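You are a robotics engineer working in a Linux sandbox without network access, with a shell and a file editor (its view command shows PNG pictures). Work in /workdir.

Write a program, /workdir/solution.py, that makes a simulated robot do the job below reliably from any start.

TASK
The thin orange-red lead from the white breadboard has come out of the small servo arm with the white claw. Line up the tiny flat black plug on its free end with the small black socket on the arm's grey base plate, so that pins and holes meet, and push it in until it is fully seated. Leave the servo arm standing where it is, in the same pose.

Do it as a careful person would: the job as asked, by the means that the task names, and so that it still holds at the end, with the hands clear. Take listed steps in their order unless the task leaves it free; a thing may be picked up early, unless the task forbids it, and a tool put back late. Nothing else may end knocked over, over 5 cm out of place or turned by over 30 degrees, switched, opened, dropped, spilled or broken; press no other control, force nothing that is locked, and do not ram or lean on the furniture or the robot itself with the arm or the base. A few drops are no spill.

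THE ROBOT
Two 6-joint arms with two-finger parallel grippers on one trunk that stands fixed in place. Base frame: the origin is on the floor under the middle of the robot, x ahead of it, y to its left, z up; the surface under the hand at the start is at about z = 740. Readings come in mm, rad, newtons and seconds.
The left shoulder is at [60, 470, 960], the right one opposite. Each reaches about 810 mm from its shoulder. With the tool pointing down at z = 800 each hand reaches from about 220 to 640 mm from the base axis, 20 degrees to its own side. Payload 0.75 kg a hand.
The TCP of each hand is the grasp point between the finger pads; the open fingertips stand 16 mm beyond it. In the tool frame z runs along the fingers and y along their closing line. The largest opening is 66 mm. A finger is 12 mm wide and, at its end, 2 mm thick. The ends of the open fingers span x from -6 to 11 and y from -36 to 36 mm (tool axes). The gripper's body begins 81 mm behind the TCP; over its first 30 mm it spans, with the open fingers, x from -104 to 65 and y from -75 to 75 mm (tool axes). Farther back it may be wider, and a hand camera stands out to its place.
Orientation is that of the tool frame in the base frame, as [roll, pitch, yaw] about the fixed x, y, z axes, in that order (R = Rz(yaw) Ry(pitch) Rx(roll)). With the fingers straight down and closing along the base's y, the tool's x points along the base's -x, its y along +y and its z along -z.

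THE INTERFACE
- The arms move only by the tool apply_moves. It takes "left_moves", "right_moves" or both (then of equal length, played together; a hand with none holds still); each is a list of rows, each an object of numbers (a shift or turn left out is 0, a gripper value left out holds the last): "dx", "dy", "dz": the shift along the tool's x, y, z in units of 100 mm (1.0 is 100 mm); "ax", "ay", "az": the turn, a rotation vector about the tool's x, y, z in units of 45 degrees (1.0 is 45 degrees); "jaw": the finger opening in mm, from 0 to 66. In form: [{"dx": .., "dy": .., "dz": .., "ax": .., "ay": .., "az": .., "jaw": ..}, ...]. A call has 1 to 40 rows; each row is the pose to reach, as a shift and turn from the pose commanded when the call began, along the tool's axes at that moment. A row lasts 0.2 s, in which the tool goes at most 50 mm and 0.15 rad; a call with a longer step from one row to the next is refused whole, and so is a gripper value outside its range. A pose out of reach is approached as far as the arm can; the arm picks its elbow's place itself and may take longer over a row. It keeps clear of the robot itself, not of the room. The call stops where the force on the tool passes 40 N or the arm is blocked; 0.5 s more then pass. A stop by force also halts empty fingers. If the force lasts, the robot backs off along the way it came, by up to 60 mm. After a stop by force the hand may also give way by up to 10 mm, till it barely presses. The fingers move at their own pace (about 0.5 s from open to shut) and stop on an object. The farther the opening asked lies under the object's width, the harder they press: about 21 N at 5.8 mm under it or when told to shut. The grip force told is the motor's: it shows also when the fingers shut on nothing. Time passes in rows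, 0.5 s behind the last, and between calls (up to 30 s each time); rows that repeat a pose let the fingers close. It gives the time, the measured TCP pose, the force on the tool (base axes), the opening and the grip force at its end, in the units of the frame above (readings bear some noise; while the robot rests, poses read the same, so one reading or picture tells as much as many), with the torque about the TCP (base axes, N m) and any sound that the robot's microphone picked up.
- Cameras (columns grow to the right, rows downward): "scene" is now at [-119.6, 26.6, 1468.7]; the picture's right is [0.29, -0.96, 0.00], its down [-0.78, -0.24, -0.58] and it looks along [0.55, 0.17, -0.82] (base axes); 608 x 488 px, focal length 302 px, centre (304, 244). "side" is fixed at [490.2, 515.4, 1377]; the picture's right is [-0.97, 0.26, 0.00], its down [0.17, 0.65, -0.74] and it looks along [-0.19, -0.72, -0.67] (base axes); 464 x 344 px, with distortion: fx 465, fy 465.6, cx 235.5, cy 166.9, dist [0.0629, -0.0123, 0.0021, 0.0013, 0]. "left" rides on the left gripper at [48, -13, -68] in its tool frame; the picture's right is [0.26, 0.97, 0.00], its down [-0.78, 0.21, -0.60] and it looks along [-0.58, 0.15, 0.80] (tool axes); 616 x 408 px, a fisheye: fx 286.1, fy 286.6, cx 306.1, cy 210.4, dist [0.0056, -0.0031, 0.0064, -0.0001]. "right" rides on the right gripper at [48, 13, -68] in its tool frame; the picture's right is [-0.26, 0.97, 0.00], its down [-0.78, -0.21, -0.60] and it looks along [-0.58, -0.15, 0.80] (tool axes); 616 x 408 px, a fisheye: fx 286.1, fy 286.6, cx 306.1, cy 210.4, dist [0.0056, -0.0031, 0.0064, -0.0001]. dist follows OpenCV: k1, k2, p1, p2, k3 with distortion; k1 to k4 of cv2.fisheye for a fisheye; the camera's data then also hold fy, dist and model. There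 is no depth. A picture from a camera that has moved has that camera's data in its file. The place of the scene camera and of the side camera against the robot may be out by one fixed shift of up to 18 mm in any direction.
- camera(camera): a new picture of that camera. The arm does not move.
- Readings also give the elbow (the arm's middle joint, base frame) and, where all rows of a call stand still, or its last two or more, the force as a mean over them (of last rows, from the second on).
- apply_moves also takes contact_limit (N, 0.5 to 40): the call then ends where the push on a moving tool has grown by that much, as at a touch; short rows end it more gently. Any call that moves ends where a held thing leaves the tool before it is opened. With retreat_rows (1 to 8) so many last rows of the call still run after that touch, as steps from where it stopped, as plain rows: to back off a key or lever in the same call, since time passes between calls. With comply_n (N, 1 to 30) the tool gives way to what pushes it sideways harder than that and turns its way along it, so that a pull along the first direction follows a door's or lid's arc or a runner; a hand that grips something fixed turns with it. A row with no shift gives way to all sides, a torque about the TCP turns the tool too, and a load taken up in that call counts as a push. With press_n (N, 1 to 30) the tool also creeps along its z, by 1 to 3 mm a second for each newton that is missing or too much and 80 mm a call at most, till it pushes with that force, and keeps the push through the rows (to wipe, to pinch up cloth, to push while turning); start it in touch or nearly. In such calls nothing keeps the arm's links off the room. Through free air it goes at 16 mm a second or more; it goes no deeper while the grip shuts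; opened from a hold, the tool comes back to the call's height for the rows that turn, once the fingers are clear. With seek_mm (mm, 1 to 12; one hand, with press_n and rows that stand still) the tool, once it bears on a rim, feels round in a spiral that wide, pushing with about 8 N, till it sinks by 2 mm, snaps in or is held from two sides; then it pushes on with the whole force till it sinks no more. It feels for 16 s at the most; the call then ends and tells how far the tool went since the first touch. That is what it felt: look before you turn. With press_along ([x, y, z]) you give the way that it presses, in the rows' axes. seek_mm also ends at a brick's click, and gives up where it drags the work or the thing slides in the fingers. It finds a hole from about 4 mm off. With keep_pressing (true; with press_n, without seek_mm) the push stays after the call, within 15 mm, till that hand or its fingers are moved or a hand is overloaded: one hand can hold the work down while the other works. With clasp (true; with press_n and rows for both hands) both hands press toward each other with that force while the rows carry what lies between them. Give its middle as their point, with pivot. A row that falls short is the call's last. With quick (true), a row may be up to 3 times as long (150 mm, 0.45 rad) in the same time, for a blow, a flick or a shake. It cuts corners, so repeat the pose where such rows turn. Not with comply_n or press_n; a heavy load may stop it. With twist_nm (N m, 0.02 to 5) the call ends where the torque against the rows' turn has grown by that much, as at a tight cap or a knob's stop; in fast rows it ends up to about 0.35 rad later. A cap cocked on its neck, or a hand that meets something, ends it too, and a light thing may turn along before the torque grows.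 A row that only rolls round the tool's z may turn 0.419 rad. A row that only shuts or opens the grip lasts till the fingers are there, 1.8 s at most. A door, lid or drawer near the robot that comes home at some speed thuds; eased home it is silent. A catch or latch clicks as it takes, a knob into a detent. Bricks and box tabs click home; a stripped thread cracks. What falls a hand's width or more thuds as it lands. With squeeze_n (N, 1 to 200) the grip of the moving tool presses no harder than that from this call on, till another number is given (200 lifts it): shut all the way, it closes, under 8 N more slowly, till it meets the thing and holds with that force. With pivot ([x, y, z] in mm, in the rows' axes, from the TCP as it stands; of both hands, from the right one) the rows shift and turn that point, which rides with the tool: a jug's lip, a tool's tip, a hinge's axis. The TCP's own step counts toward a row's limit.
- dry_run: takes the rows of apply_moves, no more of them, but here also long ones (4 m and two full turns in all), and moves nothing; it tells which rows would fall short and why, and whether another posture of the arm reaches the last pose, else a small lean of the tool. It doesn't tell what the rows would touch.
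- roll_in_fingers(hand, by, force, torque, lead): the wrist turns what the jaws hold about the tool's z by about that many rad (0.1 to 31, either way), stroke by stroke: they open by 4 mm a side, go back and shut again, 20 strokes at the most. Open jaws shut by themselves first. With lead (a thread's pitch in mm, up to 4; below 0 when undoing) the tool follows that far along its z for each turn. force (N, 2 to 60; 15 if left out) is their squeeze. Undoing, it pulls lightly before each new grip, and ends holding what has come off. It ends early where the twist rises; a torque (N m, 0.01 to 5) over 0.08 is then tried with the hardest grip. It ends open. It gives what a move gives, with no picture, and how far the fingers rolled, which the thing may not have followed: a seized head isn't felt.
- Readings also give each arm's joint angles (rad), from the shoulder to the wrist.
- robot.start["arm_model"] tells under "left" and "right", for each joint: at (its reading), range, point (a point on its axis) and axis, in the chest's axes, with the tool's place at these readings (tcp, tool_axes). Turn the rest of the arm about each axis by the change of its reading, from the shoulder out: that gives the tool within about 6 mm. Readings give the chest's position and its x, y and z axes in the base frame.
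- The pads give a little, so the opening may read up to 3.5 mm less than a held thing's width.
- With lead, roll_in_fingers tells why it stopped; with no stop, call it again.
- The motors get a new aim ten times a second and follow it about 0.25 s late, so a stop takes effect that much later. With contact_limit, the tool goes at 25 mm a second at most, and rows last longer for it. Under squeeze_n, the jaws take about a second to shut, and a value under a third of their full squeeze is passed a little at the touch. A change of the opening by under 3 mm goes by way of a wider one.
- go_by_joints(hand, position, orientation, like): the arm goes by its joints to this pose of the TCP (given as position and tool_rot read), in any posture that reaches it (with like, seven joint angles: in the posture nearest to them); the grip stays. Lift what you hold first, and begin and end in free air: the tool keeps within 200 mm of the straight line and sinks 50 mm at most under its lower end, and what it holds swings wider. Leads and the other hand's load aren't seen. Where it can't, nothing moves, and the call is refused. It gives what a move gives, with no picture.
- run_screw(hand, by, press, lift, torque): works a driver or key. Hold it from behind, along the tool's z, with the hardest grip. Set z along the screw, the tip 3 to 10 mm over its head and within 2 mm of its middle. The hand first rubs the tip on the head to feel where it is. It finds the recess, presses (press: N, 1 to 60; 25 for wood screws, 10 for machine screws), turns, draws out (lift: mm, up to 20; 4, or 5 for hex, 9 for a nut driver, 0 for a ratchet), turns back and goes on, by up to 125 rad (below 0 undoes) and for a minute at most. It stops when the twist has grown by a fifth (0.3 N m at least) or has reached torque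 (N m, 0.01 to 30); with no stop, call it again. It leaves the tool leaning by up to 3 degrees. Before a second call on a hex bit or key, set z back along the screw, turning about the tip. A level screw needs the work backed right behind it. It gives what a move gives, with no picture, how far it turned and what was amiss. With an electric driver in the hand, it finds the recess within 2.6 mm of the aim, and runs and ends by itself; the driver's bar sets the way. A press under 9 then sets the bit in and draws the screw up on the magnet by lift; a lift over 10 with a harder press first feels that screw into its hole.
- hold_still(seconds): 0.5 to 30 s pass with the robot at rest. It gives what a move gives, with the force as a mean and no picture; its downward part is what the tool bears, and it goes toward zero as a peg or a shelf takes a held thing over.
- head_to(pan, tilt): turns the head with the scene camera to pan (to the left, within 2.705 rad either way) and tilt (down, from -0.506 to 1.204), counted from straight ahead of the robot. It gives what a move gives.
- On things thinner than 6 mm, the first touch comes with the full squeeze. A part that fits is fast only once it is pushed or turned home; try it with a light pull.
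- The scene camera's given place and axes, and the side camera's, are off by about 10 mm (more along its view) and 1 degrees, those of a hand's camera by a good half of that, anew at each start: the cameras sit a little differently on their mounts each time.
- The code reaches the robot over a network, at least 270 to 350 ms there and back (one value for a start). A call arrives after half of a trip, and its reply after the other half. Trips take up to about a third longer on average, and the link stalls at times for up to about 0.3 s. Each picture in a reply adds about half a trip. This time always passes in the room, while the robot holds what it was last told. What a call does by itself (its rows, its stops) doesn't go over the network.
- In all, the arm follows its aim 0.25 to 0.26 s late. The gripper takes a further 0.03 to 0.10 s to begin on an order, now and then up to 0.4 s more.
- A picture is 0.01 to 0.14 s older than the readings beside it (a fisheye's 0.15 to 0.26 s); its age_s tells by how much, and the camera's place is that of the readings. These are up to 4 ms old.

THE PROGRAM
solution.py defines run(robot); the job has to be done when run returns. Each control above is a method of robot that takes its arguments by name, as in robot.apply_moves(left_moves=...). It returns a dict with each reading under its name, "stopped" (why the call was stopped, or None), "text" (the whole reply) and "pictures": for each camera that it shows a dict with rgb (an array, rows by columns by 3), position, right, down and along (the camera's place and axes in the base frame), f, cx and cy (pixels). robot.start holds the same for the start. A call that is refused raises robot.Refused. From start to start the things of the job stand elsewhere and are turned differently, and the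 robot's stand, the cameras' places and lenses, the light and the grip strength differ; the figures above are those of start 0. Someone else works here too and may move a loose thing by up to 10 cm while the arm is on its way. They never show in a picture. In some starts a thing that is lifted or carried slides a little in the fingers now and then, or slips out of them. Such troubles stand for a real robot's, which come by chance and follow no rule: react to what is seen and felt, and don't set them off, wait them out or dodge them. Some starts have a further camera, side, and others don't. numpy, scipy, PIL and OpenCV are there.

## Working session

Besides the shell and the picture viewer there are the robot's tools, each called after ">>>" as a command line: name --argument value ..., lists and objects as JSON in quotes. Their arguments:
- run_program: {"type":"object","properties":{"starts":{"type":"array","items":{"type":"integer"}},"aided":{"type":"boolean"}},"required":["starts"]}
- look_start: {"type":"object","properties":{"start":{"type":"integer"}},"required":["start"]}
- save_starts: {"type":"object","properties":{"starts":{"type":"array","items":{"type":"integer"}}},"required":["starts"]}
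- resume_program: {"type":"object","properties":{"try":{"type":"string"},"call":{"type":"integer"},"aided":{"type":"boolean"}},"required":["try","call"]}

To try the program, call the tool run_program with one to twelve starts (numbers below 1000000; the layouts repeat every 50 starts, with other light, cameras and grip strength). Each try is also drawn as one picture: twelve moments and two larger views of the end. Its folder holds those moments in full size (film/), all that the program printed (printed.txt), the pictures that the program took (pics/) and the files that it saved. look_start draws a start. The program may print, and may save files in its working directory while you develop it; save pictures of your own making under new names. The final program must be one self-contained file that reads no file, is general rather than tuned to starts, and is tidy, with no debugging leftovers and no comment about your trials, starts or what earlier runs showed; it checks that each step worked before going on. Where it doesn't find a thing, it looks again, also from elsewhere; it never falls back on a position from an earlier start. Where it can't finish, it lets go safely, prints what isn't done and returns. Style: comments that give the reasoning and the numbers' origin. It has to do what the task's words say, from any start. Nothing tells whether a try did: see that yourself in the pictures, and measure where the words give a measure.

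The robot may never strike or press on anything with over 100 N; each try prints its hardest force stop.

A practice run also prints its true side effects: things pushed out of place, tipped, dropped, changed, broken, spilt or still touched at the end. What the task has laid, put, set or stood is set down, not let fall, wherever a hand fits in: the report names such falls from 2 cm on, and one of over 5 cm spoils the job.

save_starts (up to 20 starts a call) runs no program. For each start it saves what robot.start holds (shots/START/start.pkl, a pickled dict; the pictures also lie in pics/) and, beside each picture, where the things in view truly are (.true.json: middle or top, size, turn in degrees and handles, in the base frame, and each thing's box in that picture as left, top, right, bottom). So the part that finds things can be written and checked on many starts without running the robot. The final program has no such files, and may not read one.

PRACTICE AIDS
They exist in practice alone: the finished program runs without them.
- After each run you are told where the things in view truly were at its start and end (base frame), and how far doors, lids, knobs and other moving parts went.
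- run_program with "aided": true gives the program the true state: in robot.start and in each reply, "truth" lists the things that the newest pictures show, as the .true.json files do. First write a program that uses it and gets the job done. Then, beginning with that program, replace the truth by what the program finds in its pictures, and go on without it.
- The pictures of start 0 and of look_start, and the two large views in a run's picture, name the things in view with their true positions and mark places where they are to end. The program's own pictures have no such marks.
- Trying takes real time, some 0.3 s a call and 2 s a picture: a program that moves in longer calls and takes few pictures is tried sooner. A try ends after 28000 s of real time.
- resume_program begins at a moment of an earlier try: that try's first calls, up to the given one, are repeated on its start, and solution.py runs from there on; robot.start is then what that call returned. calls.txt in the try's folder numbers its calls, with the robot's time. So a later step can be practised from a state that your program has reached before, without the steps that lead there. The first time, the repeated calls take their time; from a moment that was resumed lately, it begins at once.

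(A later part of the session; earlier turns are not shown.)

>>> run_program --starts '[20032,20033,20034,20036,20037,20041,20043,20046,20049,30013,30028]' --aided true

```text
start 20032: the program ran to its end; ended at 278 s after 132 calls; force stops 0; side effects: none; picture: runs/090_start20032/film.png
truly, at the start (base frame, mm): servo lead rig plug middle [597.0, 71.0, 746.0], turned -179.0 degrees; servo claw rig middle [429.0, -41.0, 765.0], turned 4.0 degrees; claw turntable middle [429.0, -45.0, 815.0], turned to -0.0 degrees (shut -75.0, open 75.0); claw boom middle [476.0, -47.0, 826.0], turned to -0.0 degrees (shut -25.0, open 50.0); claw wrist middle [529.0, -40.0, 815.0], turned to 0.0 degrees (shut -75.0, open 75.0); claw thumb middle [566.0, -12.0, 828.0], turned to 17.5 degrees (shut 0.0, open 35.0); claw finger middle [569.0, -51.0, 828.0], turned to 17.5 degrees (shut 0.0, open 35.0); pan knob middle [574.0, 269.0, 769.0], turned to 0.0 degrees (shut -150.0, open 150.0); roll knob middle [594.0, 244.0, 769.0], turned to -0.0 degrees (shut -150.0, open 150.0); tilt knob middle [613.0, 219.0, 769.0], turned to -50.0 degrees (shut -150.0, open 150.0); claw knob middle [633.0, 194.0, 769.0], turned to 0.0 degrees (shut -150.0, open 150.0); knob board middle [622.0, 237.0, 760.0], turned -52.0 degrees; crocodile clip middle [650.0, 312.0, 800.0], turned -142.0 degrees; claw wire middle [666.0, 294.0, 798.0]; roll wire middle [653.0, 316.0, 793.0]; pan wire middle [655.0, 315.0, 794.0]
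truly, at the end (base frame, mm): servo lead rig plug middle [375.0, -24.0, 762.0], turned 4.0 degrees; servo claw rig middle [429.0, -41.0, 765.0], turned 4.0 degrees; pan knob middle [565.0, 267.0, 769.0], turned to -0.0 degrees (shut -150.0, open 150.0); stripboard middle [575.0, -645.0, 748.0], turned -84.0 degrees; crocodile clip middle [644.0, 305.0, 800.0], turned -148.0 degrees; roll wire middle [648.0, 307.0, 793.0]; pan wire middle [649.0, 307.0, 794.0]; roll knob middle [583.0, 240.0, 769.0], turned to -0.0 degrees (shut -150.0, open 150.0); claw wire middle [658.0, 285.0, 798.0]; tilt knob middle [600.0, 214.0, 769.0], turned to -50.0 degrees (shut -150.0, open 150.0); knob board middle [611.0, 232.0, 760.0], turned -56.0 degrees; pliers middle [657.0, -665.0, 748.0], turned -94.0 degrees; tilt wire middle [690.0, 268.0, 802.0]; weight disc middle [698.0, 313.0, 768.0], turned -102.0 degrees; breadboard middle [729.0, 305.0, 806.0], turned -148.0 degrees; claw knob middle [618.0, 188.0, 769.0], turned to -0.0 degrees (shut -150.0, open 150.0)
truly, parts that move: claw turntable turns from -75 (shut) to 75 (open) degrees: -0 at the start, -0 to -0 on the way, 0 at the end; claw boom turns from -25 (shut) to 50 (open) degrees: -0 at the start, -0.1 to -0 on the way, -0.1 at the end; claw wrist turns from -75 (shut) to 75 (open) degrees: 0 at the start, 0 to 0 on the way, 0 at the end; claw thumb turns from 0 (shut) to 35 (open) degrees: 17.5 at the start, 17.5 to 17.5 on the way, 17.5 at the end; claw finger turns from 0 (shut) to 35 (open) degrees: 17.5 at the start, 17.5 to 17.5 on the way, 17.5 at the end; pan knob turns from -150 (shut) to 150 (open) degrees: 0 at the start, 0 to 0 on the way, -0 at the end; roll knob turns from -150 (shut) to 150 (open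) degrees: -0 at the start, -0 to -0 on the way, -0 at the end; tilt knob turns from -150 (shut) to 150 (open) degrees: -50 at the start, -50 to -50 on the way, -50 at the end
stored s.pkl 30
[40] [593.8  67.2 747.1] yaw -180 tilt 1 46 grip 12.7 left w3 lean 14 open 21
   wound 0.62 est 474
aim [0. 0. 0.] 0.99
lead 0.5 1.0
dragged 5.15 left [-255.6  139.4] 25.0
[78] [426.8 212.6 747.3] yaw 143 tilt 0 19 grip 1.6 left w3 lean 48 open 11
   wound 0.00 est 474
  [110] ['heard: snap']
ins 0 -1 0 [ 0.2 -0.2 -0.4 -0.2 -0.1  0. ] 2.2
END 132 277.7 TRUE [375.0, -24.0, 762.0] inrig [-52.7  20.7  22. ] yaw 4.0 tilt 0

start 20033: the program ran to its end; ended at 189 s after 94 calls; force stops 0; side effects: none; picture: runs/090_start20033/film.png
truly, at the start (base frame, mm): servo lead rig plug middle [286.0, 57.0, 746.0], turned 165.0 degrees; servo claw rig middle [396.0, -62.0, 765.0], turned 18.0 degrees; claw turntable middle [397.0, -65.0, 815.0], turned to -0.0 degrees (shut -75.0, open 75.0); claw boom middle [443.0, -57.0, 826.0], turned to -0.0 degrees (shut -25.0, open 50.0); claw wrist middle [493.0, -37.0, 815.0], turned to 0.0 degrees (shut -75.0, open 75.0); claw finger middle [534.0, -39.0, 828.0], turned to 17.5 degrees (shut 0.0, open 35.0); claw thumb middle [522.0, -1.0, 828.0], turned to 17.5 degrees (shut 0.0, open 35.0); servo lead middle [510.0, 131.0, 764.0]; knob board middle [522.0, 187.0, 760.0], turned -52.0 degrees; crocodile clip middle [550.0, 262.0, 800.0], turned -142.0 degrees; claw wire middle [566.0, 244.0, 798.0]; roll wire middle [553.0, 266.0, 793.0]; pan wire middle [555.0, 265.0, 794.0]
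truly, at the end (base frame, mm): servo lead rig plug middle [340.0, -58.0, 762.0], turned 16.0 degrees; servo claw rig middle [396.0, -62.0, 765.0], turned 18.0 degrees; crocodile clip middle [550.0, 262.0, 800.0], turned -142.0 degrees; stripboard middle [475.0, -695.0, 748.0], turned -84.0 degrees; test cube middle [650.0, -435.0, 748.0], turned -78.0 degrees; pliers middle [557.0, -715.0, 748.0], turned -94.0 degrees; breadboard middle [634.0, 271.0, 806.0], turned -142.0 degrees; weight disc middle [598.0, 263.0, 768.0], turned -102.0 degrees; fibreboard base plate middle [632.0, 351.0, 742.0], turned -113.0 degrees; screw dish middle [680.0, -510.0, 753.0], turned -90.0 degrees; knob board middle [522.0, 187.0, 760.0], turned -52.0 degrees; crocodile clip middle [608.0, 188.0, 793.0], turned -142.0 degrees; claw turntable middle [397.0, -65.0, 815.0], turned to 0.0 degrees (shut -75.0, open 75.0)
truly, parts that move: claw turntable turns from -75 (shut) to 75 (open) degrees: -0 at the start, -0 to -0 on the way, 0 at the end; claw boom turns from -25 (shut) to 50 (open) degrees: -0 at the start, -0.1 to -0 on the way, -0.1 at the end; claw wrist turns from -75 (shut) to 75 (open) degrees: 0 at the start, 0 to 0 on the way, 0 at the end; claw finger turns from 0 (shut) to 35 (open) degrees: 17.5 at the start, 17.5 to 17.5 on the way, 17.5 at the end; claw thumb turns from 0 (shut) to 35 (open) degrees: 17.5 at the start, 17.5 to 17.5 on the way, 17.5 at the end; claw knob turns from -150 (shut) to 150 (open) degrees: 0 at the start, 0 to 0 on the way, 0 at the end; tilt knob turns from -150 (shut) to 150 (open) degrees: -50 at the start, -50 to -50 on the way, -50 at the end; roll knob turns from -150 (shut) to 150 (open) degrees: -0 at the start, -0 to -0 on the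 way, -0 at the end
stored s.pkl 30
[40] [282.6  59.1 745.7] yaw 165 tilt 1 44 grip 2.4 right w3 lean 22 open 17
   wound 0.00 est 428
  [73] ['heard: snap']
ins 0 -0.7 0 [ 0.3  0.2 -0.4 -0.2 -0.2  0.1] 2.1
END 94 188.4 TRUE [340.0, -58.0, 762.0] inrig [-52.   21.1  22. ] yaw 16.0 tilt 0

start 20034: the program ran to its end; ended at 197 s after 95 calls; force stops 0; side effects: none; picture: runs/090_start20034/film.png
truly, at the start (base frame, mm): servo lead rig plug middle [439.0, 215.0, 746.0], turned 15.0 degrees; servo claw rig middle [428.0, 38.0, 765.0], turned -114.0 degrees; claw finger middle [354.0, -81.0, 828.0], turned to 17.5 degrees (shut 0.0, open 35.0); claw boom middle [401.0, -1.0, 826.0], turned to -0.0 degrees (shut -25.0, open 50.0); claw wrist middle [382.0, -51.0, 815.0], turned to 0.0 degrees (shut -75.0, open 75.0); claw thumb middle [390.0, -97.0, 828.0], turned to 17.5 degrees (shut 0.0, open 35.0); claw turntable middle [425.0, 39.0, 815.0], turned to -0.0 degrees (shut -75.0, open 75.0); pan knob middle [524.0, 269.0, 769.0], turned to 0.0 degrees (shut -150.0, open 150.0); roll knob middle [544.0, 244.0, 769.0], turned to -0.0 degrees (shut -150.0, open 150.0); tilt knob middle [563.0, 219.0, 769.0], turned to -50.0 degrees (shut -150.0, open 150.0); crocodile clip middle [600.0, 312.0, 800.0], turned -142.0 degrees; knob board middle [572.0, 237.0, 760.0], turned -52.0 degrees; claw knob middle [583.0, 194.0, 769.0], turned to 0.0 degrees (shut -150.0, open 150.0); roll wire middle [603.0, 316.0, 793.0]; pan wire middle [605.0, 315.0, 794.0]; claw wire middle [616.0, 294.0, 798.0]
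truly, at the end (base frame, mm): servo lead rig plug middle [468.0, 77.0, 762.0], turned -114.0 degrees; servo claw rig middle [428.0, 38.0, 765.0], turned -114.0 degrees; crocodile clip middle [600.0, 312.0, 800.0], turned -142.0 degrees; pan knob middle [524.0, 269.0, 769.0], turned to 0.0 degrees (shut -150.0, open 150.0); roll wire middle [603.0, 316.0, 793.0]; pan wire middle [605.0, 315.0, 794.0]; stripboard middle [525.0, -645.0, 748.0], turned -84.0 degrees; claw wire middle [616.0, 294.0, 798.0]; roll knob middle [544.0, 244.0, 769.0], turned to -0.0 degrees (shut -150.0, open 150.0); tilt wire middle [649.0, 280.0, 801.0]; tilt knob middle [563.0, 219.0, 769.0], turned to -50.0 degrees (shut -150.0, open 150.0); weight disc middle [649.0, 313.0, 768.0], turned -102.0 degrees; pliers middle [607.0, -666.0, 748.0], turned -94.0 degrees; knob board middle [572.0, 237.0, 760.0], turned -52.0 degrees; breadboard middle [684.0, 321.0, 806.0], turned -142.0 degrees; fibreboard base plate middle [682.0, 401.0, 742.0], turned -113.0 degrees
truly, parts that move: claw finger turns from 0 (shut) to 35 (open) degrees: 17.5 at the start, 17.5 to 17.5 on the way, 17.5 at the end; claw boom turns from -25 (shut) to 50 (open) degrees: -0 at the start, -0.1 to -0 on the way, -0.1 at the end; claw wrist turns from -75 (shut) to 75 (open) degrees: 0 at the start, 0 to 0 on the way, 0 at the end; claw thumb turns from 0 (shut) to 35 (open) degrees: 17.5 at the start, 17.5 to 17.5 on the way, 17.5 at the end; claw turntable turns from -75 (shut) to 75 (open) degrees: -0 at the start, -0 to -0 on the way, -0 at the end; pan knob turns from -150 (shut) to 150 (open) degrees: 0 at the start, 0 to 0 on the way, 0 at the end; roll knob turns from -150 (shut) to 150 (open) degrees: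 -0 at the start, -0 to -0 on the way, -0 at the end; tilt knob turns from -150 (shut) to 150 (open) degrees: -50 at the start, -50 to -50 on the way, -50 at the end
stored s.pkl 31
[41] [441.5 215.8 746.1] yaw 15 tilt 0 46 grip 0.6 left w12 lean -20 open 20
   wound 0.00 est 314
  [74] ['heard: snap']
ins 0 -1 0 [-0.1  0.1 -0.5  0.   0.   0.1] 11.5
END 95 196.7 TRUE [468.0, 77.0, 762.0] inrig [-51.9  20.7  22. ] yaw -114.0 tilt 0

start 20036: the program ran to its end; ended at 260 s after 131 calls; force stops 0; side effects: none; picture: runs/090_start20036/film.png
truly, at the start (base frame, mm): servo lead rig plug middle [498.0, 46.0, 746.0], turned -112.0 degrees; servo claw rig middle [443.0, -158.0, 765.0], turned 173.0 degrees; claw thumb middle [303.0, -162.0, 828.0], turned to 17.5 degrees (shut 0.0, open 35.0); claw boom middle [398.0, -143.0, 826.0], turned to -0.0 degrees (shut -25.0, open 50.0); claw finger middle [308.0, -123.0, 828.0], turned to 17.5 degrees (shut 0.0, open 35.0); claw wrist middle [344.0, -140.0, 815.0], turned to 0.0 degrees (shut -75.0, open 75.0); claw turntable middle [443.0, -155.0, 815.0], turned to -0.0 degrees (shut -75.0, open 75.0); knob board middle [572.0, 187.0, 760.0], turned -52.0 degrees; crocodile clip middle [600.0, 262.0, 800.0], turned -142.0 degrees; claw wire middle [616.0, 244.0, 798.0]; crocodile clip middle [659.0, 188.0, 793.0], turned -142.0 degrees; servo lead middle [650.0, 138.0, 758.0]; tilt wire middle [649.0, 230.0, 801.0]; weight disc middle [649.0, 263.0, 768.0], turned -102.0 degrees; breadboard middle [684.0, 271.0, 806.0], turned -142.0 degrees
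truly, at the end (base frame, mm): servo lead rig plug middle [492.0, -185.0, 762.0], turned 179.0 degrees; servo claw rig middle [443.0, -158.0, 765.0], turned 173.0 degrees; claw thumb middle [303.0, -162.0, 828.0], turned to 17.5 degrees (shut 0.0, open 35.0); stripboard middle [525.0, -695.0, 748.0], turned -84.0 degrees; claw boom middle [398.0, -143.0, 826.0], turned to -0.1 degrees (shut -25.0, open 50.0); crocodile clip middle [600.0, 262.0, 800.0], turned -142.0 degrees; claw turntable middle [443.0, -155.0, 815.0], turned to 0.0 degrees (shut -75.0, open 75.0); pan wire middle [605.0, 265.0, 794.0]; claw wrist middle [344.0, -140.0, 815.0], turned to 0.0 degrees (shut -75.0, open 75.0); claw finger middle [307.0, -122.0, 828.0], turned to 17.5 degrees (shut 0.0, open 35.0); test cube middle [700.0, -435.0, 748.0], turned -78.0 degrees; pliers middle [607.0, -716.0, 748.0], turned -94.0 degrees; weight disc middle [648.0, 263.0, 768.0], turned -102.0 degrees; breadboard middle [684.0, 271.0, 806.0], turned -142.0 degrees; fibreboard base plate middle [682.0, 350.0, 742.0], turned -113.0 degrees; knob board middle [572.0, 187.0, 760.0], turned -52.0 degrees
truly, parts that move: claw thumb turns from 0 (shut) to 35 (open) degrees: 17.5 at the start, 17.5 to 17.5 on the way, 17.5 at the end; claw boom turns from -25 (shut) to 50 (open) degrees: -0 at the start, -0.1 to -0 on the way, -0.1 at the end; claw finger turns from 0 (shut) to 35 (open) degrees: 17.5 at the start, 17.5 to 17.5 on the way, 17.5 at the end; claw wrist turns from -75 (shut) to 75 (open) degrees: 0 at the start, 0 to 0 on the way, 0 at the end; claw turntable turns from -75 (shut) to 75 (open) degrees: -0 at the start, -0 to -0 on the way, 0 at the end; claw knob turns from -150 (shut) to 150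 (open) degrees: 0 at the start, 0 to 0 on the way, 0 at the end; pan knob turns from -150 (shut) to 150 (open) degrees: 0 at the start, 0 to 0 on the way, 0 at the end; roll knob turns from -150 (shut) to 150 (open) degrees: -0 at the start, -0 to -0 on the way, -0 at the end
stored s.pkl 32
[42] [501.5  46.8 745.1] yaw -112 tilt 1 42 grip 3.9 right w3 lean -17 open 21
   wound 0.11 est 478
aim [0. 0. 0.] 1.0
lead 1.0 1.0
dragged 3.81 left [-113.3   -4.2] -25.0
[78] [390.4  63.1 745.3] yaw -120 tilt 1 27 grip 1.8 right w3 lean -27 open 17
   wound 0.00 est 478
slack 11.98
  [110] ['heard: snap']
ins 0 1 0 [-0.4 -0.4  2.2 -0.1  0.  -0.1] 2.0
END 131 259.4 TRUE [492.0, -185.0, 762.0] inrig [-51.9  20.8  22. ] yaw 179.0 tilt 0

start 20037: the program ran to its end; ended at 202 s after 93 calls; force stops 0; side effects: none; picture: runs/090_start20037/film.png
truly, at the start (base frame, mm): servo lead rig plug middle [454.0, 34.0, 746.0], turned 99.0 degrees; servo claw rig middle [440.0, -154.0, 765.0], turned -137.0 degrees; claw finger middle [326.0, -235.0, 828.0], turned to 17.5 degrees (shut 0.0, open 35.0); claw thumb middle [353.0, -264.0, 828.0], turned to 17.5 degrees (shut 0.0, open 35.0); claw boom middle [400.0, -179.0, 826.0], turned to -0.0 degrees (shut -25.0, open 50.0); claw wrist middle [363.0, -218.0, 815.0], turned to 0.0 degrees (shut -75.0, open 75.0); claw turntable middle [438.0, -151.0, 815.0], turned to -0.0 degrees (shut -75.0, open 75.0); pan knob middle [524.0, 219.0, 769.0], turned to 0.0 degrees (shut -150.0, open 150.0); roll knob middle [544.0, 194.0, 769.0], turned to -0.0 degrees (shut -150.0, open 150.0); claw knob middle [583.0, 144.0, 769.0], turned to 0.0 degrees (shut -150.0, open 150.0); knob board middle [572.0, 187.0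, 760.0], turned -52.0 degrees; crocodile clip middle [600.0, 262.0, 800.0], turned -142.0 degrees; servo lead middle [627.0, 116.0, 758.0]; claw wire middle [616.0, 244.0, 798.0]; roll wire middle [603.0, 266.0, 793.0]; pan wire middle [605.0, 265.0, 794.0]
truly, at the end (base frame, mm): servo lead rig plug middle [492.0, -134.0, 762.0], turned -143.0 degrees; servo claw rig middle [440.0, -154.0, 765.0], turned -137.0 degrees; claw thumb middle [353.0, -264.0, 828.0], turned to 17.5 degrees (shut 0.0, open 35.0); claw finger middle [326.0, -235.0, 828.0], turned to 17.5 degrees (shut 0.0, open 35.0); claw wrist middle [363.0, -218.0, 815.0], turned to 0.1 degrees (shut -75.0, open 75.0); claw boom middle [400.0, -179.0, 826.0], turned to -0.1 degrees (shut -25.0, open 50.0); crocodile clip middle [600.0, 262.0, 800.0], turned -142.0 degrees; stripboard middle [525.0, -695.0, 748.0], turned -84.0 degrees; claw turntable middle [437.0, -151.0, 815.0], turned to 0.0 degrees (shut -75.0, open 75.0); pliers middle [607.0, -716.0, 748.0], turned -94.0 degrees; weight disc middle [649.0, 263.0, 768.0], turned -102.0 degrees; test cube middle [700.0, -435.0, 748.0], turned -78.0 degrees; breadboard middle [684.0, 271.0, 806.0], turned -142.0 degrees; fibreboard base plate middle [682.0, 350.0, 742.0], turned -113.0 degrees; knob board middle [572.0, 187.0, 760.0], turned -52.0 degrees; screw dish middle [730.0, -510.0, 753.0], turned -90.0 degrees
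truly, parts that move: claw finger turns from 0 (shut) to 35 (open) degrees: 17.5 at the start, 17.5 to 17.5 on the way, 17.5 at the end; claw thumb turns from 0 (shut) to 35 (open) degrees: 17.5 at the start, 17.5 to 17.5 on the way, 17.5 at the end; claw boom turns from -25 (shut) to 50 (open) degrees: -0 at the start, -0.1 to -0 on the way, -0.1 at the end; claw wrist turns from -75 (shut) to 75 (open) degrees: 0 at the start, 0 to 0.1 on the way, 0.1 at the end; claw turntable turns from -75 (shut) to 75 (open) degrees: -0 at the start, -0 to -0 on the way, 0 at the end; pan knob turns from -150 (shut) to 150 (open) degrees: 0 at the start, 0 to 0 on the way, 0 at the end; roll knob turns from -150 (shut) to 150 (open) degrees: -0 at the start, -0 to -0 on the way, -0 at the end; claw knob turns from -150 (shut) to 150 (open) degrees: 0 at the start, 0 to 0 on the way, 0 at the end
stored s.pkl 31
[41] [453.2  37.5 746.2] yaw 99 tilt 1 46 grip 1.5 right w3 lean 34 open 14
   wound 0.00 est 443
  [71] ['heard: snap']
ins 0 2 0 [ 0.1 -0.2 -0.3 -0.1 -0.1  0.1] 2.2
END 93 202.3 TRUE [492.0, -134.0, 762.0] inrig [-51.7  20.8  22. ] yaw -143.0 tilt 0

start 20041: the program ran to its end; ended at 503 s after 288 calls; force stops 0; side effects: none; picture: runs/090_start20041/film.png
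truly, at the start (base frame, mm): servo lead rig plug middle [389.0, 101.0, 746.0], turned -147.0 degrees; servo claw rig middle [462.0, -88.0, 765.0], turned -136.0 degrees; claw finger middle [349.0, -171.0, 828.0], turned to 17.5 degrees (shut 0.0, open 35.0); claw thumb middle [377.0, -199.0, 828.0], turned to 17.5 degrees (shut 0.0, open 35.0); claw wrist middle [386.0, -154.0, 815.0], turned to 0.0 degrees (shut -75.0, open 75.0); claw boom middle [422.0, -114.0, 826.0], turned to -0.0 degrees (shut -25.0, open 50.0); claw turntable middle [459.0, -86.0, 815.0], turned to -0.0 degrees (shut -75.0, open 75.0); servo lead middle [605.0, 219.0, 764.0]; knob board middle [622.0, 287.0, 760.0], turned -52.0 degrees
truly, at the end (base frame, mm): servo lead rig plug middle [513.0, -66.0, 762.0], turned -141.0 degrees; servo claw rig middle [462.0, -87.0, 765.0], turned -135.0 degrees; claw thumb middle [380.0, -201.0, 828.0], turned to 17.5 degrees (shut 0.0, open 35.0); claw finger middle [351.0, -174.0, 828.0], turned to 17.5 degrees (shut 0.0, open 35.0); stripboard middle [575.0, -595.0, 748.0], turned -84.0 degrees; crocodile clip middle [650.0, 362.0, 800.0], turned -142.0 degrees; pan wire middle [655.0, 365.0, 794.0]; claw wrist middle [388.0, -155.0, 814.0], turned to 0.1 degrees (shut -75.0, open 75.0); knob board middle [622.0, 287.0, 760.0], turned -52.0 degrees; claw boom middle [423.0, -115.0, 826.0], turned to -0.4 degrees (shut -25.0, open 50.0); pliers middle [657.0, -616.0, 748.0], turned -94.0 degrees; weight disc middle [699.0, 363.0, 768.0], turned -102.0 degrees; breadboard middle [734.0, 371.0, 806.0], turned -142.0 degrees; crocodile clip middle [708.0, 288.0, 793.0], turned -142.0 degrees; claw turntable middle [459.0, -85.0, 815.0], turned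 to 1.1 degrees (shut -75.0, open 75.0); fibreboard base plate middle [732.0, 450.0, 742.0], turned -113.0 degrees
truly, parts that move: claw finger turns from 0 (shut) to 35 (open) degrees: 17.5 at the start, 17.5 to 17.5 on the way, 17.5 at the end; claw thumb turns from 0 (shut) to 35 (open) degrees: 17.5 at the start, 17.5 to 17.5 on the way, 17.5 at the end; claw wrist turns from -75 (shut) to 75 (open) degrees: 0 at the start, 0 to 0.1 on the way, 0.1 at the end; claw boom turns from -25 (shut) to 50 (open) degrees: -0 at the start, -1 to -0 on the way, -0.4 at the end; claw turntable turns from -75 (shut) to 75 (open) degrees: -0 at the start, -0 to 1.3 on the way, 1.1 at the end; roll knob turns from -150 (shut) to 150 (open) degrees: -0 at the start, -0 to -0 on the way, 0 at the end; tilt knob turns from -150 (shut) to 150 (open) degrees: -50 at the start, -50 to -50 on the way, -50 at the end; claw knob turns from -150 (shut) to 150 (open) degrees: 0 at the start, 0 to 0 on the way, 0 at the end
stored s.pkl 31
[41] [389.8 101.5 745. ] yaw -147 tilt 0 44 grip 4.6 left w3 lean 44 open 14
   wound 0.00 est 491
[59] held like this, the plug cannot be brought to the socket @seat_for<plug_in<attempt<run
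[82] [391.9  96.9 745.1] yaw -153 tilt 4 26 grip 5.5 left w3 lean 45 open 14
   wound 0.00 est 491
aim [-3.  0.  0.] 1.02
lead 1.2 1.0
dragged 5.45 left [-26.4  79.7] -25.0
[119] [358.3 192.1 745.1] yaw -173 tilt 4 28 grip 4.7 left w3 lean 39 open 11
   wound 0.00 est 491
[139] held like this, the plug cannot be brought to the socket @seat_for<plug_in<attempt<run
[162] [356.4 192.6 745.2] yaw -167 tilt 11 35 grip 6.0 left w3 lean 43 open 11
   wound 0.00 est 491
aim [0. 0. 0.] 1.02
lead 1.0 1.0
dragged 5.21 left [ 20.2 -33.5] -0.0
[199] [378.3 160.9 745.2] yaw -167 tilt 9 28 grip 5.8 left w3 lean 39 open 11
   wound 0.00 est 491
aim [-0. -1.  0.] 0.91
lead 1.2 1.0
dragged 5.13 left [-42.3  22.2] 0.0
[235] [339.8 180.2 745.2] yaw -162 tilt 17 25 grip 6.1 left w3 lean 38 open 11
   wound 0.00 est 491
  [266] ['heard: snap']
ins 0 -0.7 0 [-0.1  0.8  0.1  0.3  0.1  0. ] 2.2
The socket lies at the end of the lead's reach, so the breadboard may have been drawn along.
END 288 503.2 TRUE [513.0, -66.0, 762.0] inrig [-50.9  21.2  22. ] yaw -141.0 tilt 0

start 20043: the program ran to its end; ended at 218 s after 106 calls; force stops 0; side effects: none; picture: runs/090_start20043/film.png
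truly, at the start (base frame, mm): servo lead rig plug middle [498.0, 68.0, 746.0], turned 118.0 degrees; servo claw rig middle [430.0, -108.0, 765.0], turned 174.0 degrees; claw thumb middle [290.0, -113.0, 828.0], turned to 17.5 degrees (shut 0.0, open 35.0); claw finger middle [294.0, -74.0, 828.0], turned to 17.5 degrees (shut 0.0, open 35.0); claw wrist middle [331.0, -91.0, 815.0], turned to 0.0 degrees (shut -75.0, open 75.0); claw boom middle [385.0, -94.0, 826.0], turned to -0.0 degrees (shut -25.0, open 50.0); pan knob middle [474.0, 269.0, 769.0], turned to 0.0 degrees (shut -150.0, open 150.0); roll knob middle [494.0, 244.0, 769.0], turned to -0.0 degrees (shut -150.0, open 150.0); claw turntable middle [430.0, -104.0, 815.0], turned to -0.0 degrees (shut -75.0, open 75.0); tilt knob middle [513.0, 219.0, 769.0], turned to -50.0 degrees (shut -150.0, open 150.0); claw knob middle [533.0, 194.0, 769.0], turned to 0.0 degrees (shut -150.0, open 150.0); knob board middle [522.0, 237.0, 760.0], turned -52.0 degrees; crocodile clip middle [550.0, 312.0, 800.0], turned -142.0 degrees; claw wire middle [566.0, 294.0, 798.0]; roll wire middle [553.0, 316.0, 793.0]; pan wire middle [555.0, 315.0, 794.0]
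truly, at the end (base frame, mm): servo lead rig plug middle [479.0, -134.0, 762.0], turned 173.0 degrees; servo claw rig middle [430.0, -108.0, 765.0], turned 174.0 degrees; crocodile clip middle [550.0, 312.0, 800.0], turned -142.0 degrees; roll wire middle [553.0, 316.0, 793.0]; pan wire middle [555.0, 315.0, 794.0]; stripboard middle [475.0, -645.0, 748.0], turned -84.0 degrees; pan knob middle [474.0, 269.0, 769.0], turned to 0.0 degrees (shut -150.0, open 150.0); claw wire middle [566.0, 294.0, 798.0]; roll knob middle [494.0, 244.0, 769.0], turned to -0.0 degrees (shut -150.0, open 150.0); tilt wire middle [599.0, 280.0, 801.0]; pliers middle [557.0, -665.0, 748.0], turned -94.0 degrees; weight disc middle [598.0, 313.0, 768.0], turned -102.0 degrees; breadboard middle [634.0, 321.0, 806.0], turned -142.0 degrees; tilt knob middle [513.0, 219.0, 769.0], turned to -50.0 degrees (shut -150.0, open 150.0); knob board middle [522.0, 237.0, 760.0], turned -52.0 degrees; fibreboard base plate middle [632.0, 401.0, 742.0], turned -113.0 degrees
truly, parts that move: claw thumb turns from 0 (shut) to 35 (open) degrees: 17.5 at the start, 17.5 to 17.5 on the way, 17.5 at the end; claw finger turns from 0 (shut) to 35 (open) degrees: 17.5 at the start, 17.5 to 17.5 on the way, 17.5 at the end; claw wrist turns from -75 (shut) to 75 (open) degrees: 0 at the start, 0 to 0.1 on the way, 0.1 at the end; claw boom turns from -25 (shut) to 50 (open) degrees: -0 at the start, -0.1 to -0 on the way, -0.1 at the end; pan knob turns from -150 (shut) to 150 (open) degrees: 0 at the start, 0 to 0 on the way, 0 at the end; roll knob turns from -150 (shut) to 150 (open) degrees: -0 at the start, -0 to -0 on the way, -0 at the end; claw turntable turns from -75 (shut) to 75 (open) degrees: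 -0 at the start, -0 to -0 on the way, -0 at the end; tilt knob turns from -150 (shut) to 150 (open) degrees: -50 at the start, -50 to -50 on the way, -50 at the end
stored s.pkl 31
[41] [505.2  74.1 745.1] yaw 118 tilt 1 46 grip 1.0 right w3 lean 49 open 11
   wound 0.00 est 475
slack 11.97
  [85] ['heard: snap']
ins 2.5 -1 0 [ 0.2 -1.8 -1.   0.   0.1  0.1] 2.2
END 106 217.4 TRUE [479.0, -134.0, 762.0] inrig [-51.4  20.7  22. ] yaw 173.0 tilt 0

start 20046: the program ran to its end; ended at 270 s after 128 calls; force stops 0; side effects: none; picture: runs/090_start20046/film.png
truly, at the start (base frame, mm): servo lead rig plug middle [363.0, 11.0, 746.0], turned -84.0 degrees; servo claw rig middle [408.0, -87.0, 765.0], turned -153.0 degrees; claw thumb middle [294.0, -168.0, 828.0], turned to 17.5 degrees (shut 0.0, open 35.0); claw finger middle [276.0, -133.0, 828.0], turned to 17.5 degrees (shut 0.0, open 35.0); claw boom middle [362.0, -100.0, 826.0], turned to -0.0 degrees (shut -25.0, open 50.0); claw wrist middle [316.0, -127.0, 815.0], turned to 0.0 degrees (shut -75.0, open 75.0); claw turntable middle [406.0, -84.0, 815.0], turned to -0.0 degrees (shut -75.0, open 75.0); pan knob middle [474.0, 219.0, 769.0], turned to 0.0 degrees (shut -150.0, open 150.0); roll knob middle [494.0, 194.0, 769.0], turned to -0.0 degrees (shut -150.0, open 150.0); tilt knob middle [513.0, 169.0, 769.0], turned to -50.0 degrees (shut -150.0, open 150.0); knob board middle [522.0, 187.0, 760.0], turned -52.0 degrees; crocodile clip middle [550.0, 262.0, 800.0], turned -142.0 degrees; servo lead middle [553.0, 129.0, 759.0]; claw wire middle [566.0, 244.0, 798.0]; roll wire middle [553.0, 266.0, 793.0]; pan wire middle [555.0, 265.0, 794.0]
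truly, at the end (base frame, mm): servo lead rig plug middle [464.0, -82.0, 762.0], turned -152.0 degrees; servo claw rig middle [408.0, -87.0, 765.0], turned -153.0 degrees; claw thumb middle [294.0, -168.0, 828.0], turned to 17.5 degrees (shut 0.0, open 35.0); stripboard middle [475.0, -695.0, 748.0], turned -84.0 degrees; test cube middle [650.0, -435.0, 748.0], turned -78.0 degrees; claw finger middle [276.0, -133.0, 828.0], turned to 17.5 degrees (shut 0.0, open 35.0); breadboard middle [634.0, 271.0, 806.0], turned -142.0 degrees; fibreboard base plate middle [632.0, 351.0, 742.0], turned -113.0 degrees; weight disc middle [599.0, 263.0, 768.0], turned -102.0 degrees; pliers middle [557.0, -716.0, 748.0], turned -94.0 degrees; claw wrist middle [316.0, -127.0, 815.0], turned to 0.1 degrees (shut -75.0, open 75.0); screw dish middle [680.0, -510.0, 753.0], turned -90.0 degrees; claw boom middle [362.0, -100.0, 826.0], turned to -0.1 degrees (shut -25.0, open 50.0); knob board middle [522.0, 187.0, 760.0], turned -52.0 degrees; claw turntable middle [406.0, -84.0, 815.0], turned to 0.0 degrees (shut -75.0, open 75.0)
truly, parts that move: claw thumb turns from 0 (shut) to 35 (open) degrees: 17.5 at the start, 17.5 to 17.5 on the way, 17.5 at the end; claw finger turns from 0 (shut) to 35 (open) degrees: 17.5 at the start, 17.5 to 17.5 on the way, 17.5 at the end; claw boom turns from -25 (shut) to 50 (open) degrees: -0 at the start, -0.1 to -0 on the way, -0.1 at the end; claw wrist turns from -75 (shut) to 75 (open) degrees: 0 at the start, 0 to 0.1 on the way, 0.1 at the end; claw turntable turns from -75 (shut) to 75 (open) degrees: -0 at the start, -0 to -0 on the way, 0 at the end; pan knob turns from -150 (shut) to 150 (open) degrees: 0 at the start, 0 to 0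 on the way, 0 at the end; roll knob turns from -150 (shut) to 150 (open) degrees: -0 at the start, -0 to -0 on the way, -0 at the end; tilt knob turns from -150 (shut) to 150 (open) degrees: -50 at the start, -50 to -50 on the way, -50 at the end
stored s.pkl 32
[42] [367.7   6.6 746.1] yaw -83 tilt 1 45 grip 3.1 left w3 lean 40 open 11
   wound 0.00 est 375
aim [-0. -1. -0.] 1.01
lead 0.3 1.0
dragged 3.03 left [-102.3   59. ] -25.0
[79] [266.9  81.4 745.4] yaw -110 tilt 7 46 grip 1.2 right w3 lean -25 open 17
   wound 0.00 est 375
  [107] ['heard: snap']
ins 0 4 0 [ 0.3 -0.6  2.9 -0.4  0.4 -0.2] 2.0
END 128 270.0 TRUE [464.0, -82.0, 762.0] inrig [-52.2  21.   22. ] yaw -152.0 tilt 0

start 20049: the program ran to its end; ended at 292 s after 130 calls; force stops 0; side effects: none; picture: runs/090_start20049/film.png
truly, at the start (base frame, mm): servo lead rig plug middle [558.0, 10.0, 746.0], turned -16.0 degrees; servo claw rig middle [447.0, -125.0, 765.0], turned 48.0 degrees; claw turntable middle [450.0, -127.0, 815.0], turned to -0.0 degrees (shut -75.0, open 75.0); claw boom middle [485.0, -96.0, 826.0], turned to -0.0 degrees (shut -25.0, open 50.0); claw thumb middle [524.0, -8.0, 828.0], turned to 17.5 degrees (shut 0.0, open 35.0); claw wrist middle [518.0, -54.0, 815.0], turned to 0.0 degrees (shut -75.0, open 75.0); claw finger middle [554.0, -34.0, 828.0], turned to 17.5 degrees (shut 0.0, open 35.0); pan knob middle [574.0, 219.0, 769.0], turned to 0.0 degrees (shut -150.0, open 150.0); roll knob middle [594.0, 194.0, 769.0], turned to -0.0 degrees (shut -150.0, open 150.0); tilt knob middle [613.0, 169.0, 769.0], turned to -50.0 degrees (shut -150.0, open 150.0); knob board middle [622.0, 187.0, 760.0], turned -52.0 degrees; claw knob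 middle [633.0, 144.0, 769.0], turned to 0.0 degrees (shut -150.0, open 150.0); crocodile clip middle [650.0, 262.0, 800.0], turned -142.0 degrees; roll wire middle [653.0, 266.0, 793.0]; claw wire middle [666.0, 244.0, 798.0]; pan wire middle [655.0, 265.0, 794.0]
truly, at the end (base frame, mm): servo lead rig plug middle [397.0, -150.0, 762.0], turned 42.0 degrees; servo claw rig middle [447.0, -125.0, 765.0], turned 48.0 degrees; pan knob middle [539.0, 220.0, 769.0], turned to 0.0 degrees (shut -150.0, open 150.0); stripboard middle [575.0, -695.0, 748.0], turned -84.0 degrees; crocodile clip middle [623.0, 244.0, 800.0], turned -157.0 degrees; claw turntable middle [450.0, -127.0, 815.0], turned to 0.0 degrees (shut -75.0, open 75.0); pan wire middle [629.0, 245.0, 794.0]; roll knob middle [553.0, 191.0, 769.0], turned to 0.0 degrees (shut -150.0, open 150.0); claw wire middle [634.0, 223.0, 798.0]; claw boom middle [485.0, -96.0, 826.0], turned to -0.1 degrees (shut -25.0, open 50.0); tilt knob middle [566.0, 162.0, 769.0], turned to -50.0 degrees (shut -150.0, open 150.0); knob board middle [579.0, 178.0, 760.0], turned -66.0 degrees; pliers middle [657.0, -715.0, 748.0], turned -94.0 degrees; tilt wire middle [663.0, 200.0, 802.0]
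truly, parts that move: claw turntable turns from -75 (shut) to 75 (open) degrees: -0 at the start, -0 to -0 on the way, 0 at the end; claw boom turns from -25 (shut) to 50 (open) degrees: -0 at the start, -0.1 to -0 on the way, -0.1 at the end; claw thumb turns from 0 (shut) to 35 (open) degrees: 17.5 at the start, 17.5 to 17.5 on the way, 17.5 at the end; claw wrist turns from -75 (shut) to 75 (open) degrees: 0 at the start, 0 to 0 on the way, 0 at the end; claw finger turns from 0 (shut) to 35 (open) degrees: 17.5 at the start, 17.5 to 17.5 on the way, 17.5 at the end; pan knob turns from -150 (shut) to 150 (open) degrees: 0 at the start, 0 to 0 on the way, 0 at the end; roll knob turns from -150 (shut) to 150 (open) degrees: -0 at the start, -0 to -0 on the way, 0 at the end; tilt knob turns from -150 (shut) to 150 (open) degrees: -50 at the start, -50 to -50 on the way, -50 at the end
stored s.pkl 29
[39] [560.3   9.8 745.2] yaw -16 tilt 3 46 grip 12.3 left w3 lean 40 open 27
   wound 1.00 est 535
aim [-1. -1. -0.] 0.97
lead 0.2 1.0
dragged 5.12 left [-145.5   86.3] 0.0
[75] [405.7 122.7 745.7] yaw -53 tilt 2 18 grip 2.8 right w3 lean 47 open 11
   wound 0.00 est 535
slack 11.88
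  [109] ['heard: snap']
ins 0 -0.7 0 [-0.   0.8 -0.2  0.3 -0.2 -0. ] 2.2
The socket lies at the end of the lead's reach, so the breadboard may have been drawn along.
END 130 291.7 TRUE [397.0, -150.0, 762.0] inrig [-52.   20.4  22. ] yaw 42.0 tilt 0

start 30013: the program ran to its end; ended at 418 s after 208 calls; force stops 0; side effects: none; picture: runs/090_start30013/film.png
truly, at the start (base frame, mm): servo lead rig plug middle [334.0, -57.0, 747.0], turned 102.0 degrees; servo claw rig middle [459.0, -60.0, 765.0], turned -50.0 degrees; claw turntable middle [456.0, -62.0, 815.0], turned to -0.0 degrees (shut -75.0, open 75.0); claw boom middle [482.0, -102.0, 826.0], turned to -0.0 degrees (shut -25.0, open 50.0); claw finger middle [533.0, -179.0, 828.0], turned to 17.5 degrees (shut 0.0, open 35.0); claw wrist middle [518.0, -141.0, 815.0], turned to 0.0 degrees (shut -75.0, open 75.0); claw thumb middle [563.0, -154.0, 828.0], turned to 17.5 degrees (shut 0.0, open 35.0); servo lead middle [536.0, 91.0, 766.0]; pan knob middle [524.0, 219.0, 769.0], turned to 0.0 degrees (shut -150.0, open 150.0); roll knob middle [544.0, 194.0, 769.0], turned to -0.0 degrees (shut -150.0, open 150.0); tilt knob middle [563.0, 169.0, 769.0], turned to -50.0 degrees (shut -150.0, open 150.0); knob board middle [572.0, 187.0, 760.0], turned -52.0 degrees; crocodile clip middle [600.0, 262.0, 800.0], turned -142.0 degrees; claw wire middle [616.0, 244.0, 798.0]; roll wire middle [603.0, 266.0, 793.0]; pan wire middle [605.0, 265.0, 794.0]
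truly, at the end (base frame, mm): servo lead rig plug middle [442.0, -7.0, 762.0], turned -56.0 degrees; servo claw rig middle [459.0, -60.0, 765.0], turned -50.0 degrees; crocodile clip middle [594.0, 263.0, 800.0], turned -148.0 degrees; stripboard middle [525.0, -695.0, 748.0], turned -84.0 degrees; claw finger middle [533.0, -179.0, 828.0], turned to 17.5 degrees (shut 0.0, open 35.0); claw wrist middle [518.0, -141.0, 815.0], turned to 0.0 degrees (shut -75.0, open 75.0); claw thumb middle [563.0, -154.0, 828.0], turned to 17.5 degrees (shut 0.0, open 35.0); tilt wire middle [639.0, 225.0, 802.0]; pliers middle [607.0, -716.0, 748.0], turned -94.0 degrees; test cube middle [700.0, -435.0, 748.0], turned -78.0 degrees; weight disc middle [649.0, 263.0, 768.0], turned -102.0 degrees; fibreboard base plate middle [682.0, 351.0, 742.0], turned -113.0 degrees; knob board middle [560.0, 190.0, 760.0], turned -56.0 degrees; breadboard middle [679.0, 262.0, 806.0], turned -148.0 degrees; claw boom middle [482.0, -102.0, 826.0], turned to -0.1 degrees (shut -25.0, open 50.0); screw dish middle [730.0, -510.0, 753.0], turned -90.0 degrees
truly, parts that move: claw turntable turns from -75 (shut) to 75 (open) degrees: -0 at the start, -0 to -0 on the way, -0 at the end; claw boom turns from -25 (shut) to 50 (open) degrees: -0 at the start, -0.1 to -0 on the way, -0.1 at the end; claw finger turns from 0 (shut) to 35 (open) degrees: 17.5 at the start, 17.5 to 17.5 on the way, 17.5 at the end; claw wrist turns from -75 (shut) to 75 (open) degrees: 0 at the start, 0 to 0 on the way, 0 at the end; claw thumb turns from 0 (shut) to 35 (open) degrees: 17.5 at the start, 17.5 to 17.5 on the way, 17.5 at the end; pan knob turns from -150 (shut) to 150 (open) degrees: 0 at the start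, 0 to 0 on the way, 0 at the end; roll knob turns from -150 (shut) to 150 (open) degrees: -0 at the start, -0 to -0 on the way, 0 at the end; tilt knob turns from -150 (shut) to 150 (open) degrees: -50 at the start, -50 to -50 on the way, -50 at the end
stored s.pkl 30
[41] [334.6 -57.7 746.4] yaw 101 tilt 8 26 grip 7.5 right w3 lean -12 open 22
   wound 0.35 est 350
aim [0. 0. 0.] 1.0
lead 1.2 1.0
dragged 7.3 right [-81.7 103.2] -25.0
[78] [258.6  39.5 743.7] yaw 95 tilt 57 22 grip 10.6 left w12 lean -0 open 20
   wound 0.00 est 350
aim [0. 0. 0.] 1.0
lead 0.8 1.0
dragged 2.33 left [ 0.4 -4.9] -0.0
[115] [262.   40.8 745. ] yaw 94 tilt 36 22 grip 8.4 left w12 lean 17 open 20
   wound 0.00 est 350
aim [1. 0. 0.] 0.97
lead 0.8 1.0
dragged 2.16 left [ 0.3 -6.3] -0.0
[156] [262.1  35.5 747.3] yaw 94 tilt 31 46 grip 8.9 right w3 lean -22 open 27
   wound 0.10 est 350
socket [ 0.6 -0.5 -0.7] [ 0.3 -0.4 -0.1] 0.55
  [187] ['heard: snap']
ins 0 1 0 [-0.   0.2  1.7  0.2 -0.1 -0. ] 2.0
END 208 418.0 TRUE [442.0, -7.0, 762.0] inrig [-51.5  21.   22. ] yaw -56.0 tilt 0

start 30028: the program ran to its end; ended at 301 s after 131 calls; force stops 0; side effects: none; picture: runs/090_start30028/film.png
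truly, at the start (base frame, mm): servo lead rig plug middle [453.0, 119.0, 746.0], turned -88.0 degrees; servo claw rig middle [411.0, -69.0, 765.0], turned 113.0 degrees; claw turntable middle [414.0, -68.0, 815.0], turned to -0.0 degrees (shut -75.0, open 75.0); claw boom middle [402.0, -23.0, 826.0], turned to -0.0 degrees (shut -25.0, open 50.0); claw wrist middle [378.0, 26.0, 815.0], turned to 0.0 degrees (shut -75.0, open 75.0); claw thumb middle [339.0, 51.0, 828.0], turned to 17.5 degrees (shut 0.0, open 35.0); claw finger middle [375.0, 66.0, 828.0], turned to 17.5 degrees (shut 0.0, open 35.0); pan knob middle [474.0, 269.0, 769.0], turned to 0.0 degrees (shut -150.0, open 150.0); roll knob middle [494.0, 244.0, 769.0], turned to -0.0 degrees (shut -150.0, open 150.0); tilt knob middle [513.0, 219.0, 769.0], turned to -50.0 degrees (shut -150.0, open 150.0); knob board middle [522.0, 237.0, 760.0], turned -52.0 degrees; crocodile clip middle [550.0, 312.0, 800.0], turned -142.0 degrees; claw wire middle [566.0, 294.0, 798.0]; roll wire middle [553.0, 316.0, 793.0]; pan wire middle [555.0, 315.0, 794.0]; crocodile clip middle [609.0, 238.0, 793.0], turned -142.0 degrees
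truly, at the end (base frame, mm): servo lead rig plug middle [412.0, -125.0, 762.0], turned 107.0 degrees; servo claw rig middle [411.0, -69.0, 765.0], turned 113.0 degrees; crocodile clip middle [552.0, 296.0, 800.0], turned -154.0 degrees; stripboard middle [475.0, -645.0, 748.0], turned -84.0 degrees; pliers middle [557.0, -666.0, 748.0], turned -94.0 degrees; weight disc middle [599.0, 313.0, 768.0], turned -102.0 degrees; test cube middle [650.0, -385.0, 748.0], turned -78.0 degrees; fibreboard base plate middle [632.0, 400.0, 742.0], turned -113.0 degrees; knob board middle [511.0, 228.0, 760.0], turned -62.0 degrees; breadboard middle [636.0, 288.0, 806.0], turned -154.0 degrees; screw dish middle [680.0, -460.0, 753.0], turned -90.0 degrees; crocodile clip middle [594.0, 212.0, 793.0], turned -154.0 degrees; claw turntable middle [414.0, -68.0, 815.0], turned to -0.1 degrees (shut -75.0, open 75.0); claw finger middle [376.0, 66.0, 828.0], turned to 17.5 degrees (shut 0.0, open 35.0); pen middle [730.0, -600.0, 745.0], turned -80.0 degrees
truly, parts that move: claw turntable turns from -75 (shut) to 75 (open) degrees: -0 at the start, -0.1 to 0.1 on the way, -0.1 at the end; claw boom turns from -25 (shut) to 50 (open) degrees: -0 at the start, -0.1 to -0 on the way, -0.1 at the end; claw wrist turns from -75 (shut) to 75 (open) degrees: 0 at the start, 0 to 0 on the way, 0 at the end; claw thumb turns from 0 (shut) to 35 (open) degrees: 17.5 at the start, 17.5 to 17.5 on the way, 17.5 at the end; claw finger turns from 0 (shut) to 35 (open) degrees: 17.5 at the start, 17.5 to 17.5 on the way, 17.5 at the end; pan knob turns from -150 (shut) to 150 (open) degrees: 0 at the start, 0 to 0 on the way, 0 at the end; roll knob turns from -150 (shut) to 150 (open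) degrees: -0 at the start, -0 to -0 on the way, -0 at the end; tilt knob turns from -150 (shut) to 150 (open) degrees: -50 at the start, -50 to -50 on the way, -50 at the end
stored s.pkl 33
[43] [449.5 115.2 745. ] yaw -88 tilt 1 46 grip none
aim [0. 0. 0.] 1.0
lead 0.8 1.0
dragged 11.76 left [  90.8 -139.9] 25.0
[80] [556.6 -29.2 745. ] yaw -47 tilt 1 46 grip 6.2 right w3 lean -27 open 14
   wound 0.03 est 480
slack 10.45
  [109] ['heard: snap']
ins 0 3 0 [-0.1 -0.7  1.6 -0.2  0.1  0. ] 2.1
END 131 300.5 TRUE [412.0, -125.0, 762.0] inrig [-51.9  21.   22. ] yaw 107.0 tilt 0
```

```bash
cd /workdir; cp dev/final_087.py solution.py; cmp solution.py runs/087_start628348/solution.py && echo identical; python -m py_compile solution.py && echo compiles; grep -c -E "DBG|truth|pickle|imwrite|[^_a-z]open\(" solution.py
```

```text
identical
compiles
0
```

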